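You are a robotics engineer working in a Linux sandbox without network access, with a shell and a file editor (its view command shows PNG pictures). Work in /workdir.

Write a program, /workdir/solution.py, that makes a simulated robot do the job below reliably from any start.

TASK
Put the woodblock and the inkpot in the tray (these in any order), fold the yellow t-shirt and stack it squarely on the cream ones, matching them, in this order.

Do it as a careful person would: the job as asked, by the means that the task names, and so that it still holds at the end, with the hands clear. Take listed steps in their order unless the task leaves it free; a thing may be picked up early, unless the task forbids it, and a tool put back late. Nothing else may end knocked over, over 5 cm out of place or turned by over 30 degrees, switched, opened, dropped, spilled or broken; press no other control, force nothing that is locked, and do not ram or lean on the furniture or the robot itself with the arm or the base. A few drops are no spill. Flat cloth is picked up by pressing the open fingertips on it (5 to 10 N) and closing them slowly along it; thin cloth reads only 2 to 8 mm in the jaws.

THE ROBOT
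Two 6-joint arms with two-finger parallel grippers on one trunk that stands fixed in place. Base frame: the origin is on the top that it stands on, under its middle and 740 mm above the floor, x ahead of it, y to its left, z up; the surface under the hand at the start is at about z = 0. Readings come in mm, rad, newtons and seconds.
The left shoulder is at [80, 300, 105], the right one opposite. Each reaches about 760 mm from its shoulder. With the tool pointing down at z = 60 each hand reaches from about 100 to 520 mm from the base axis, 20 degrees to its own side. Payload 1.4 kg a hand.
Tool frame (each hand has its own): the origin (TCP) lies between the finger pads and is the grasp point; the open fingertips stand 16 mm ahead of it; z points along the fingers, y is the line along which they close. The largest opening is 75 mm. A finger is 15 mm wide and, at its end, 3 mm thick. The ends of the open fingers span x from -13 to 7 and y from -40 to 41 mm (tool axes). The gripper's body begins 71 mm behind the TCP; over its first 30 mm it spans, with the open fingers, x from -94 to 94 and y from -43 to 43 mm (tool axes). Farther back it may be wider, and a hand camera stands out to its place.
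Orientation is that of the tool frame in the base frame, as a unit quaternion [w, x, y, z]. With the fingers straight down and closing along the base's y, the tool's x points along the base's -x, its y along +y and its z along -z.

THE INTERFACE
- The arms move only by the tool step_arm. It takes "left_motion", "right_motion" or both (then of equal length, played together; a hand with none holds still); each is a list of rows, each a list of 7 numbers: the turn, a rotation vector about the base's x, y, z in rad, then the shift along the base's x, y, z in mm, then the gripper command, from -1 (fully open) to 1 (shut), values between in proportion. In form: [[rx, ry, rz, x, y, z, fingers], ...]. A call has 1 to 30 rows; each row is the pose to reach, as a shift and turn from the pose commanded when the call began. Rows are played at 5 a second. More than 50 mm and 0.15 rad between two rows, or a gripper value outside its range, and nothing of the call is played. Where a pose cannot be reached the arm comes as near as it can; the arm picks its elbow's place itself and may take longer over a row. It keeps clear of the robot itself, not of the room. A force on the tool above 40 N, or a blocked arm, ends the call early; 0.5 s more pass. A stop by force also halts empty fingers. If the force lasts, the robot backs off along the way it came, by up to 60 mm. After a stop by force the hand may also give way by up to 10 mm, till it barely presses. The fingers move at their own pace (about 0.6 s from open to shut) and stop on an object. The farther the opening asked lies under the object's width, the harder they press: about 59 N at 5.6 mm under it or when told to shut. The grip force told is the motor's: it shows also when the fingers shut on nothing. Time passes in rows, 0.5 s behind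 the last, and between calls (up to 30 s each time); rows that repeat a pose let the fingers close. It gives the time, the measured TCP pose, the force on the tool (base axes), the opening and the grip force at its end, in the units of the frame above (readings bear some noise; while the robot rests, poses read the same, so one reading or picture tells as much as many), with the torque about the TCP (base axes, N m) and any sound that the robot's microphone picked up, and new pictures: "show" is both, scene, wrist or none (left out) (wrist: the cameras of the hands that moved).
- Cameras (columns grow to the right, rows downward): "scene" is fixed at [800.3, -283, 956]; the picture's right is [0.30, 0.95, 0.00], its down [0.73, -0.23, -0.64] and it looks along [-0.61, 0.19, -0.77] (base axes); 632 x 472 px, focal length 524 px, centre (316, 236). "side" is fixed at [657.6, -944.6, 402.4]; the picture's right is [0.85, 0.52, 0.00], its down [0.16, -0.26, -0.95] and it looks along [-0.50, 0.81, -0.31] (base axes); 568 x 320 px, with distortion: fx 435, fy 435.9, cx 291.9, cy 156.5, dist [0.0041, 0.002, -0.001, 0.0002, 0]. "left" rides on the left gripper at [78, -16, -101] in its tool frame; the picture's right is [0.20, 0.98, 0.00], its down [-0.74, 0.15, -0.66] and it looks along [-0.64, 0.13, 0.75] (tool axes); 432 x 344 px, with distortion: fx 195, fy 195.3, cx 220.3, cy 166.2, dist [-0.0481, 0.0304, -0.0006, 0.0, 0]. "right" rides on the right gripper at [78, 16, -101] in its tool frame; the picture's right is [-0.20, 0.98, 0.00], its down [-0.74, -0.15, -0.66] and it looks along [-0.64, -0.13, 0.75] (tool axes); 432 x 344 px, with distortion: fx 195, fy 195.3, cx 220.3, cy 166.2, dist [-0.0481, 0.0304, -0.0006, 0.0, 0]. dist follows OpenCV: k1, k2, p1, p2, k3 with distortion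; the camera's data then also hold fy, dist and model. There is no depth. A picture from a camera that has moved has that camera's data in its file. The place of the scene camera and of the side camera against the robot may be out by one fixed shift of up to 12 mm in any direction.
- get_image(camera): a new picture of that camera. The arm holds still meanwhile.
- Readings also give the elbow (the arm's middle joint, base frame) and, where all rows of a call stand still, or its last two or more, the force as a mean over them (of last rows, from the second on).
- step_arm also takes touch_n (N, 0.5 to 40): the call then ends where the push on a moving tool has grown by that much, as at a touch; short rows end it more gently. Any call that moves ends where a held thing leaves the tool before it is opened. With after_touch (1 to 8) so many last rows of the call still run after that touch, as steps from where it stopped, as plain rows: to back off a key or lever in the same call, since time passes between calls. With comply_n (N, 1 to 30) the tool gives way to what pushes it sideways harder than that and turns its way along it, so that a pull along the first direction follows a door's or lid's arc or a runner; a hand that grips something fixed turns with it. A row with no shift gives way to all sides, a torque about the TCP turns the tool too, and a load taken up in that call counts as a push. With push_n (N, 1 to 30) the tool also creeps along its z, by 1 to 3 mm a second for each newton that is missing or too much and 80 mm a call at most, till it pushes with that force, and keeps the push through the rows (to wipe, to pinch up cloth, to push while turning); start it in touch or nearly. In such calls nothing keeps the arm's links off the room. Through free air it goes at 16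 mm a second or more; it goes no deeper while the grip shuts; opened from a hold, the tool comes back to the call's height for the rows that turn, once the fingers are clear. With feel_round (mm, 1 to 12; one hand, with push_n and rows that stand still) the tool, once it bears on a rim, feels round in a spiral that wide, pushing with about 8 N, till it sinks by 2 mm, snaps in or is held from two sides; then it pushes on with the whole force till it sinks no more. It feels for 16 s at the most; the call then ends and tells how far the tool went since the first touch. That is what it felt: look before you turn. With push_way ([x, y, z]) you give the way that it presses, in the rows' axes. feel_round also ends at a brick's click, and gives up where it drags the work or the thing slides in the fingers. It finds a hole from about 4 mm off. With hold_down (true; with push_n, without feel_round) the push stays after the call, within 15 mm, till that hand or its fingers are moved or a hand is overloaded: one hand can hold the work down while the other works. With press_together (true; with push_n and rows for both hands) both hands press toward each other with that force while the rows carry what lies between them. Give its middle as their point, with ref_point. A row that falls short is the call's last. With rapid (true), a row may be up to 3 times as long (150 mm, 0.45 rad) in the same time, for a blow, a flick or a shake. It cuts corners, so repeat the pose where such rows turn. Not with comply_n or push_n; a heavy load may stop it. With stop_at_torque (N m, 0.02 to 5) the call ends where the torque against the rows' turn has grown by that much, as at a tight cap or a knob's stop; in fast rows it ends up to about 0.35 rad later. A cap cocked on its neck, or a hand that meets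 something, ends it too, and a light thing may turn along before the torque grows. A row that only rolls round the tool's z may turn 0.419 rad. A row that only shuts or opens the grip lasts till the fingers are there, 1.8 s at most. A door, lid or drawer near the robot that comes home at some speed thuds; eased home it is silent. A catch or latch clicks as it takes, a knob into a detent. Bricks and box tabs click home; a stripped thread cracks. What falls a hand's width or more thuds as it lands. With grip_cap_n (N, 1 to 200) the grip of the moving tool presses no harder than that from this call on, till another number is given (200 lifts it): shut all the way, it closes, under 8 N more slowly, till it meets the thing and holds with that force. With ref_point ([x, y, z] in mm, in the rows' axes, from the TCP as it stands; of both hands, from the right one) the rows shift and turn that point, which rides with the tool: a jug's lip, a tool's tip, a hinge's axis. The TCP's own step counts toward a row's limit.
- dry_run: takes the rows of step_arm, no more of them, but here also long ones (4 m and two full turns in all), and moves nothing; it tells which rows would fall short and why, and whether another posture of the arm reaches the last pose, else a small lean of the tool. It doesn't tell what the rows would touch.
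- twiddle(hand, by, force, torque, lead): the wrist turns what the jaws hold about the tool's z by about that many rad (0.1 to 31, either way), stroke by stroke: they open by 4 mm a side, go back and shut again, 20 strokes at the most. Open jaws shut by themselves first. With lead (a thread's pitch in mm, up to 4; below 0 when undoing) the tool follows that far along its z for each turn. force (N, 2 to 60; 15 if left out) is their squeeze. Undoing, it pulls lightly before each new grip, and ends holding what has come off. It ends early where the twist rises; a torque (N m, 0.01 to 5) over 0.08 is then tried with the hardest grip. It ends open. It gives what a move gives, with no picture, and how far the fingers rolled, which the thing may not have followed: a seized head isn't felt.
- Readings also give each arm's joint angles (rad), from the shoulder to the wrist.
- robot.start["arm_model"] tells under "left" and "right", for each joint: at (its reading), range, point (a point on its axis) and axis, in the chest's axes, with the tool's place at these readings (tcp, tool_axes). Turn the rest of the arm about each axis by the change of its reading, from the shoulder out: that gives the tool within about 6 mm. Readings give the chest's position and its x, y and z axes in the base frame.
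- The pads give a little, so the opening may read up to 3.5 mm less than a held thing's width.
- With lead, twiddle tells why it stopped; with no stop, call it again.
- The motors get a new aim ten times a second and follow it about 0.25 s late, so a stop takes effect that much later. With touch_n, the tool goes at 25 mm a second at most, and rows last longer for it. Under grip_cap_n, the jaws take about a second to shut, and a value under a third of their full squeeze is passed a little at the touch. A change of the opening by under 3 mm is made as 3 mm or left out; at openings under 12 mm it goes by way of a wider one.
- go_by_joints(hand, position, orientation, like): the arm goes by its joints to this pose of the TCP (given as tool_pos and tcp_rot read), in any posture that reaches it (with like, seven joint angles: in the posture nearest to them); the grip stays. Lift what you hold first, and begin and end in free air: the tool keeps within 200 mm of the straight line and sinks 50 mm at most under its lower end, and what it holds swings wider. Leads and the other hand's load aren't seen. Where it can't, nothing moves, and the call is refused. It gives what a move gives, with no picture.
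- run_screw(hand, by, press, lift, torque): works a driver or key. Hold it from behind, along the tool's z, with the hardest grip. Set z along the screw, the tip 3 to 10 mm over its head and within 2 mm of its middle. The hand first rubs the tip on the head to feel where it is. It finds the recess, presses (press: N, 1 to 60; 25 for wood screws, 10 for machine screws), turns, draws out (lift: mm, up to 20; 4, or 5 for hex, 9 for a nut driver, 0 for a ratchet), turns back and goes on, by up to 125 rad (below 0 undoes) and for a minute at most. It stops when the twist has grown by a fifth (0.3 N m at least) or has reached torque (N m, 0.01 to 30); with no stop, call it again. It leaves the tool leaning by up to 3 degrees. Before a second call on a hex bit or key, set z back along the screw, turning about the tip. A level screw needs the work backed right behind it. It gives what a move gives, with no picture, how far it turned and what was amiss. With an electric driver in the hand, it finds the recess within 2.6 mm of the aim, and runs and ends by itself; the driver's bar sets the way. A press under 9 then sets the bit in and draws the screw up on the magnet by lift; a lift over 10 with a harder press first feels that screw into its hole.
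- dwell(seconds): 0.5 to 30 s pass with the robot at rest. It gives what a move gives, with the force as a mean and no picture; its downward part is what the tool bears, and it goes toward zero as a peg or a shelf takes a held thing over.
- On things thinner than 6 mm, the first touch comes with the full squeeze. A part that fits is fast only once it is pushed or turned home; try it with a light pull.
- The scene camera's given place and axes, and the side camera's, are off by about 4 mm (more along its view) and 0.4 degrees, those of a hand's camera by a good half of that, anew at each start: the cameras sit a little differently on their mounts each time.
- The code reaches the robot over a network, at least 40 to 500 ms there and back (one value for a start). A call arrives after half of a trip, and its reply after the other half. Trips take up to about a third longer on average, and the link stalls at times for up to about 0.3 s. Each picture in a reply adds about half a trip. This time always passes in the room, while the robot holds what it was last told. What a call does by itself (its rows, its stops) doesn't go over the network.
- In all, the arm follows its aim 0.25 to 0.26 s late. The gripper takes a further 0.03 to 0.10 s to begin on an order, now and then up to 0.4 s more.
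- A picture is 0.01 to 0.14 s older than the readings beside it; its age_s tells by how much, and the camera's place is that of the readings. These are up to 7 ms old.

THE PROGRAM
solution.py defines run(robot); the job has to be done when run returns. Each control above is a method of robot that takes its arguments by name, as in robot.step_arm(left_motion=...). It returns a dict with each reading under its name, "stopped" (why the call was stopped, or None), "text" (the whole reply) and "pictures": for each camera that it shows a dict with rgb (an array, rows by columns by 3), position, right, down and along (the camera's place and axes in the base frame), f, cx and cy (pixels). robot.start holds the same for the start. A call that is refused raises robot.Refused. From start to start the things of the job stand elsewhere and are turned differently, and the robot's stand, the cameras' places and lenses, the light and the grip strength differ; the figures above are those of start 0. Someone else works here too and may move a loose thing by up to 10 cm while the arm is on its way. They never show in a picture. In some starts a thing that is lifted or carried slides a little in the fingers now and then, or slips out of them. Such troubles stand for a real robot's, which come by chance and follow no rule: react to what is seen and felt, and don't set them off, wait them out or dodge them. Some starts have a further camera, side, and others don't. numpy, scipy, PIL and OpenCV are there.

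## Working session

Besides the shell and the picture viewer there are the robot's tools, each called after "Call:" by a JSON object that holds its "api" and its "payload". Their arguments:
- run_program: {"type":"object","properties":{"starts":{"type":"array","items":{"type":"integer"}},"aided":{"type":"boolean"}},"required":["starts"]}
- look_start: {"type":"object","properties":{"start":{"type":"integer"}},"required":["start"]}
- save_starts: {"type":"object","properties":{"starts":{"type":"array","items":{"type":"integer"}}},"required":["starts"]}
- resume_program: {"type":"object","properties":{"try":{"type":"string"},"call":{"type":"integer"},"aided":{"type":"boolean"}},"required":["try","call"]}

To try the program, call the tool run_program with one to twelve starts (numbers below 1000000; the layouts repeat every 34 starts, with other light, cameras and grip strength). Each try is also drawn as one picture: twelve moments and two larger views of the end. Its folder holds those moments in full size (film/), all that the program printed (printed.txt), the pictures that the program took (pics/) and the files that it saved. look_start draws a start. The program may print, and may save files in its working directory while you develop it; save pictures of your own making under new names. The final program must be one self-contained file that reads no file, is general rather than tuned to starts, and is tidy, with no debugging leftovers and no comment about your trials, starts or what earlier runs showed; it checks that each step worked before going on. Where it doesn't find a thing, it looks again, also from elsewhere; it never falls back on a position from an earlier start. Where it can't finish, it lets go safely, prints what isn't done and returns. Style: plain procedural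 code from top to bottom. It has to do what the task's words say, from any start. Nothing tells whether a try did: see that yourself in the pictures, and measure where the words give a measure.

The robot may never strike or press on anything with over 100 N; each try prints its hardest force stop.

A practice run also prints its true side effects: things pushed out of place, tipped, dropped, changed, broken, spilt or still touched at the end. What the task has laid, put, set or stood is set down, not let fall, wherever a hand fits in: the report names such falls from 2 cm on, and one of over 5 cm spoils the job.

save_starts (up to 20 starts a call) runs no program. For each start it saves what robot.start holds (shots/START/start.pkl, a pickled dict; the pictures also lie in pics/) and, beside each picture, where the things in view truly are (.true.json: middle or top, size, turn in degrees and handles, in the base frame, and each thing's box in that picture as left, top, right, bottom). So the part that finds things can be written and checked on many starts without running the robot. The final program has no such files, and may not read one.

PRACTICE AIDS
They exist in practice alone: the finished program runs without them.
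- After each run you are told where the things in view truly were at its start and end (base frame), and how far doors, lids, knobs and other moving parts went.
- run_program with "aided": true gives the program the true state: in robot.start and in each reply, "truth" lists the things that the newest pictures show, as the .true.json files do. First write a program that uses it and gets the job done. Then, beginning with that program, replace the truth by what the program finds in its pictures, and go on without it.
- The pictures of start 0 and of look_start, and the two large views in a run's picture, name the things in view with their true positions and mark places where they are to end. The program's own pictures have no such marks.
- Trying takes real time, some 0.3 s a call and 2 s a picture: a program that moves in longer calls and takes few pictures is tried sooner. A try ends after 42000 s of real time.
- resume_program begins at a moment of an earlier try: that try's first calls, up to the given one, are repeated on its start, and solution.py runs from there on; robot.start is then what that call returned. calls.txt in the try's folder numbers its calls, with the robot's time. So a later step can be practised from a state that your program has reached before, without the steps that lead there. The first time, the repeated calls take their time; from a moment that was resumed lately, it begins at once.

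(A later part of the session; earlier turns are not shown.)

View /workdir/pics/m1.png

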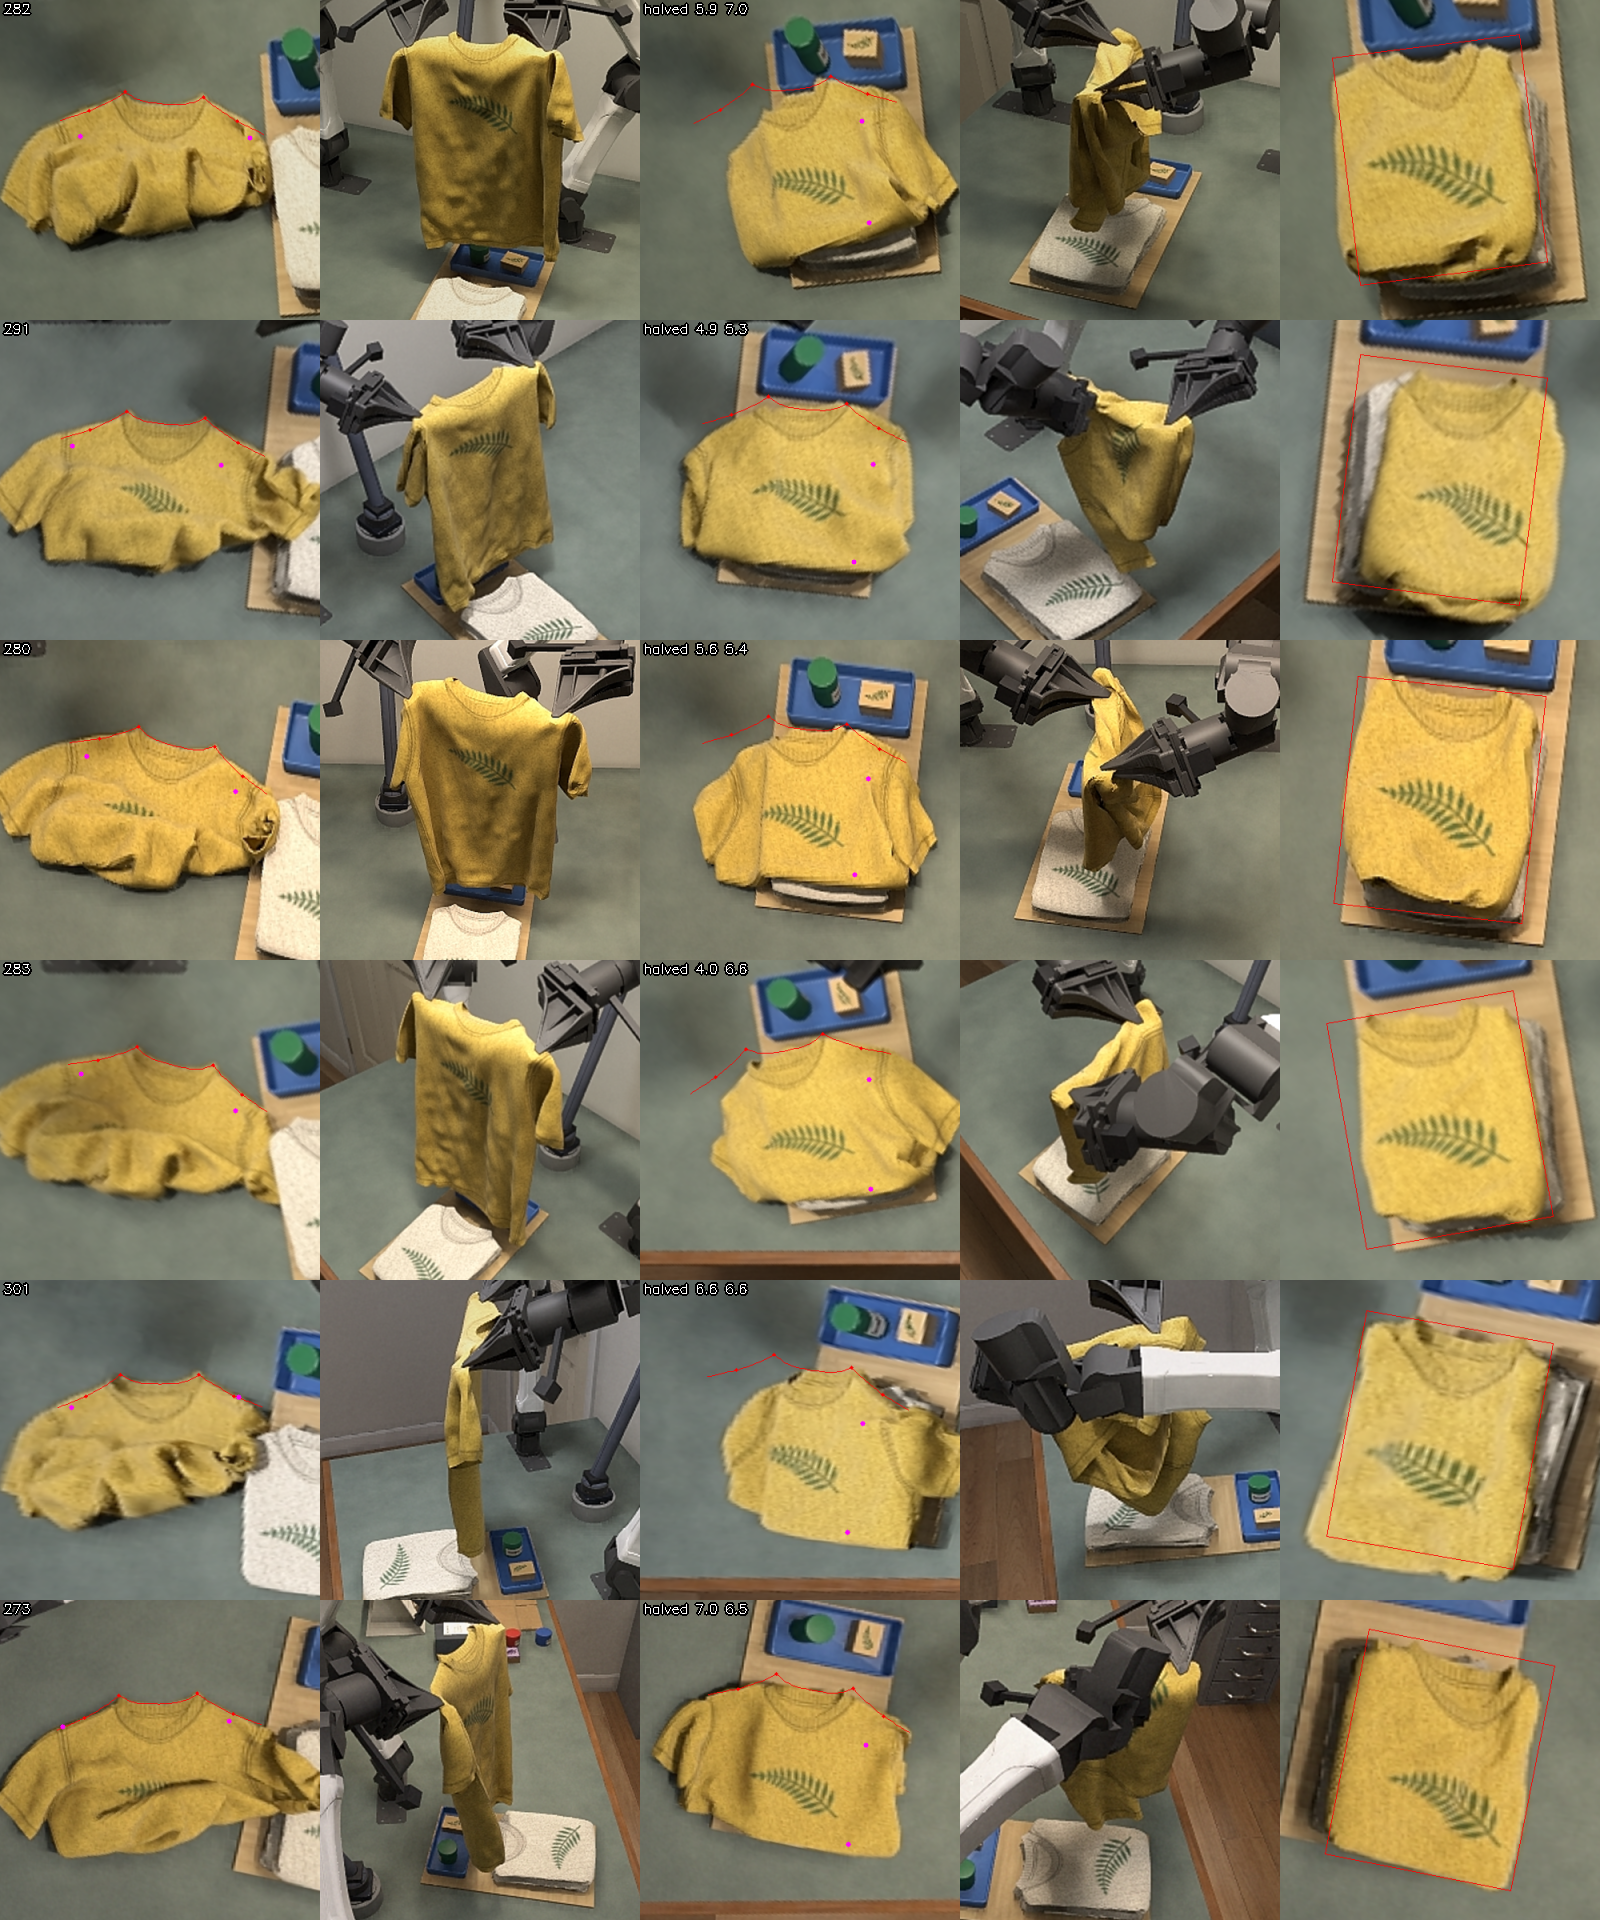

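View /workdir/pics/m2.png

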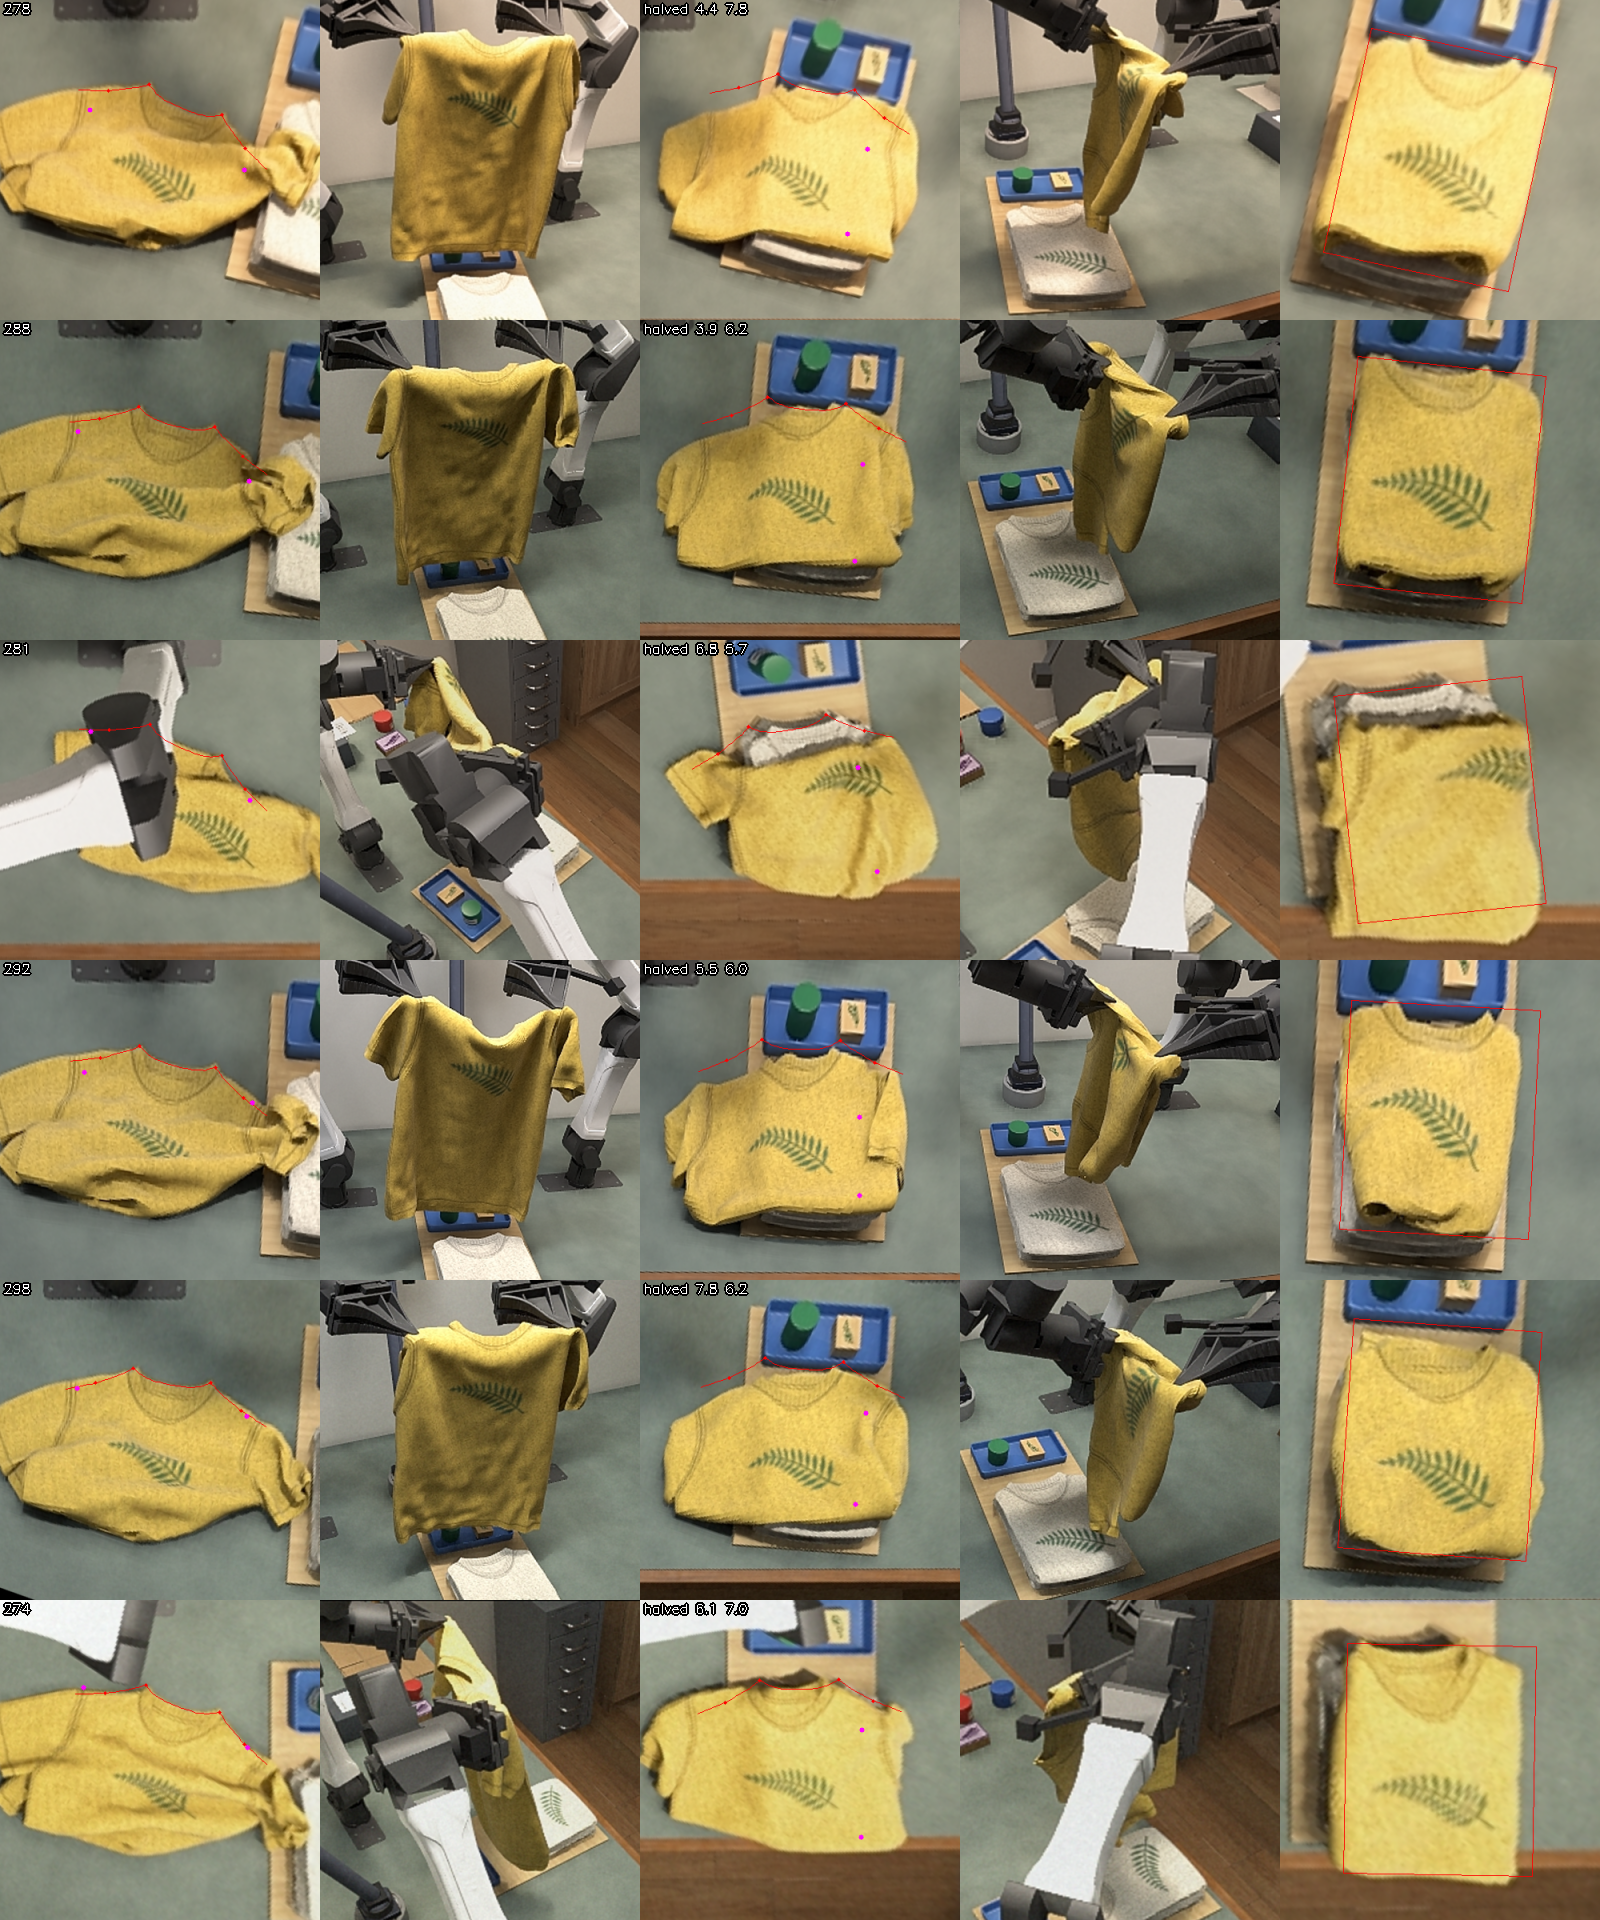

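```bash
cd /workdir; wc -l src/*.py; ls; ls dev
```

```text
  279 src/a_arms.py
  255 src/b_eyes.py
  136 src/c_hands.py
  111 src/d_things.py
  223 src/e_shirt.py
  120 src/f_run.py
 1124 total
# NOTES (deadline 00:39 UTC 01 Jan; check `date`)
## Simulator cost
- run_program: 12 starts run in PARALLEL, ~50 real s per sim s (30 alone); cloth at rest ~6. push_n pinches are very slow (4-13 sim s). Reply is ~1000 tokens/start + prints -> print little, log to log.pkl.
- A row out of reach ends the call with stopped=None (text has 'out of reach'); own IK in dev/kin.py matches readings.
- "arm would meet the robot's body" when right TCP is within ~150 mm of its base (60,-300).
## Layouts (34, shots/N has start.pkl + truth; truths.txt)
- heap has the same shape in all layouts (shift + yaw 142..177 of centre->neck). Heap frame u->neck: sleeve C corner (78,-98), other C corner (118,-27), sleeve D corner (-94,79); truth own C (72,-84), D (-72,61).
- table front edge x=480..580, right edge y=-770..-420; board right edge y=-162..+255 (mostly ~-110), pile y=-27..376, collar of the pile toward the robot. Arm plate x<100,y -400..-200.
- left arm pinch reach r<=640 from (60,300) (tilt<=35-40, camera low), tool-down reach 468.
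## Shirt: two-layer tube, body ~325 wide x ~440, sleeves droop, span ~500, fern on front. Target 189x229.
- run 004: right drags C to the left arm, left pinches C, right pinches D, lift+stretch (span 450-490), drag toward robot -> nearly flat, FRONT UP, collar (100 mm) flopped under, sleeve C often twisted. Hanging, front faces +x.
## Files: dev/kin.py (ik/fk), dev/lib1.py (motion lib), dev/util.py (proj, topview, log, pics), dev/mont.py, dev/fake.py
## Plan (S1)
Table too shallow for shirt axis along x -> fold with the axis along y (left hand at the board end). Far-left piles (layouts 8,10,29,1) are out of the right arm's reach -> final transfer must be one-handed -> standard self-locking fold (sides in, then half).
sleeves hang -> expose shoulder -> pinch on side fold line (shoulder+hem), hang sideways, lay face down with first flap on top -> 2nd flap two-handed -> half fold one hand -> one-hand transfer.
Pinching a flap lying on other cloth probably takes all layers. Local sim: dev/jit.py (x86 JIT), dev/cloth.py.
## Context 2: use 23:42 UTC 31 Dec as the hard deadline.
P8 (primary): A drag C, B sleeve hang+lay, mid-pinch half fold (2 hands, lay away from robot, chest up), pinch on side fold line (collar end + fold end), Z-lay on the pile.
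dev
pics
runs
shots
solution.py
src
start0
truths.txt
b.sh
b_eyes006.py
bench.txt
bs.py
build.sh
chk.sh
cloth.py
ctx.py
fake.py
fin.py
gaps.py
jit.py
kin.py
lab.py
lib0.py
lib1.py
mont.py
moved.py
notes.py
p1.py
p13.py
p14.py
p16.py
p17.py
p19.py
p2.py
p_probe006.py
pair.sh
piles.py
probe006.py
r.sh
replay.py
sheet.py
sim.py
spy.py
src008
src010
src011
src012
src014
src015
src016
src017
src020
strip.py
t1.py
t10.py
t11.py
t12.py
t13.py
t14.py
t15.py
t16.py
t17.py
t18.py
t19.py
t2.py
t20.py
t21.py
t22.py
t23.py
t24.py
t25.py
t26.py
t27.py
t28.py
t29.py
t3.py
t30.py
t31.py
t32.py
t33.py
t34.py
t35.py
t4.py
t5.py
t6.py
t7.py
t8.py
t9.py
two.sh
util.py
var.py
var_sight.py
wall.py
wr.py
```

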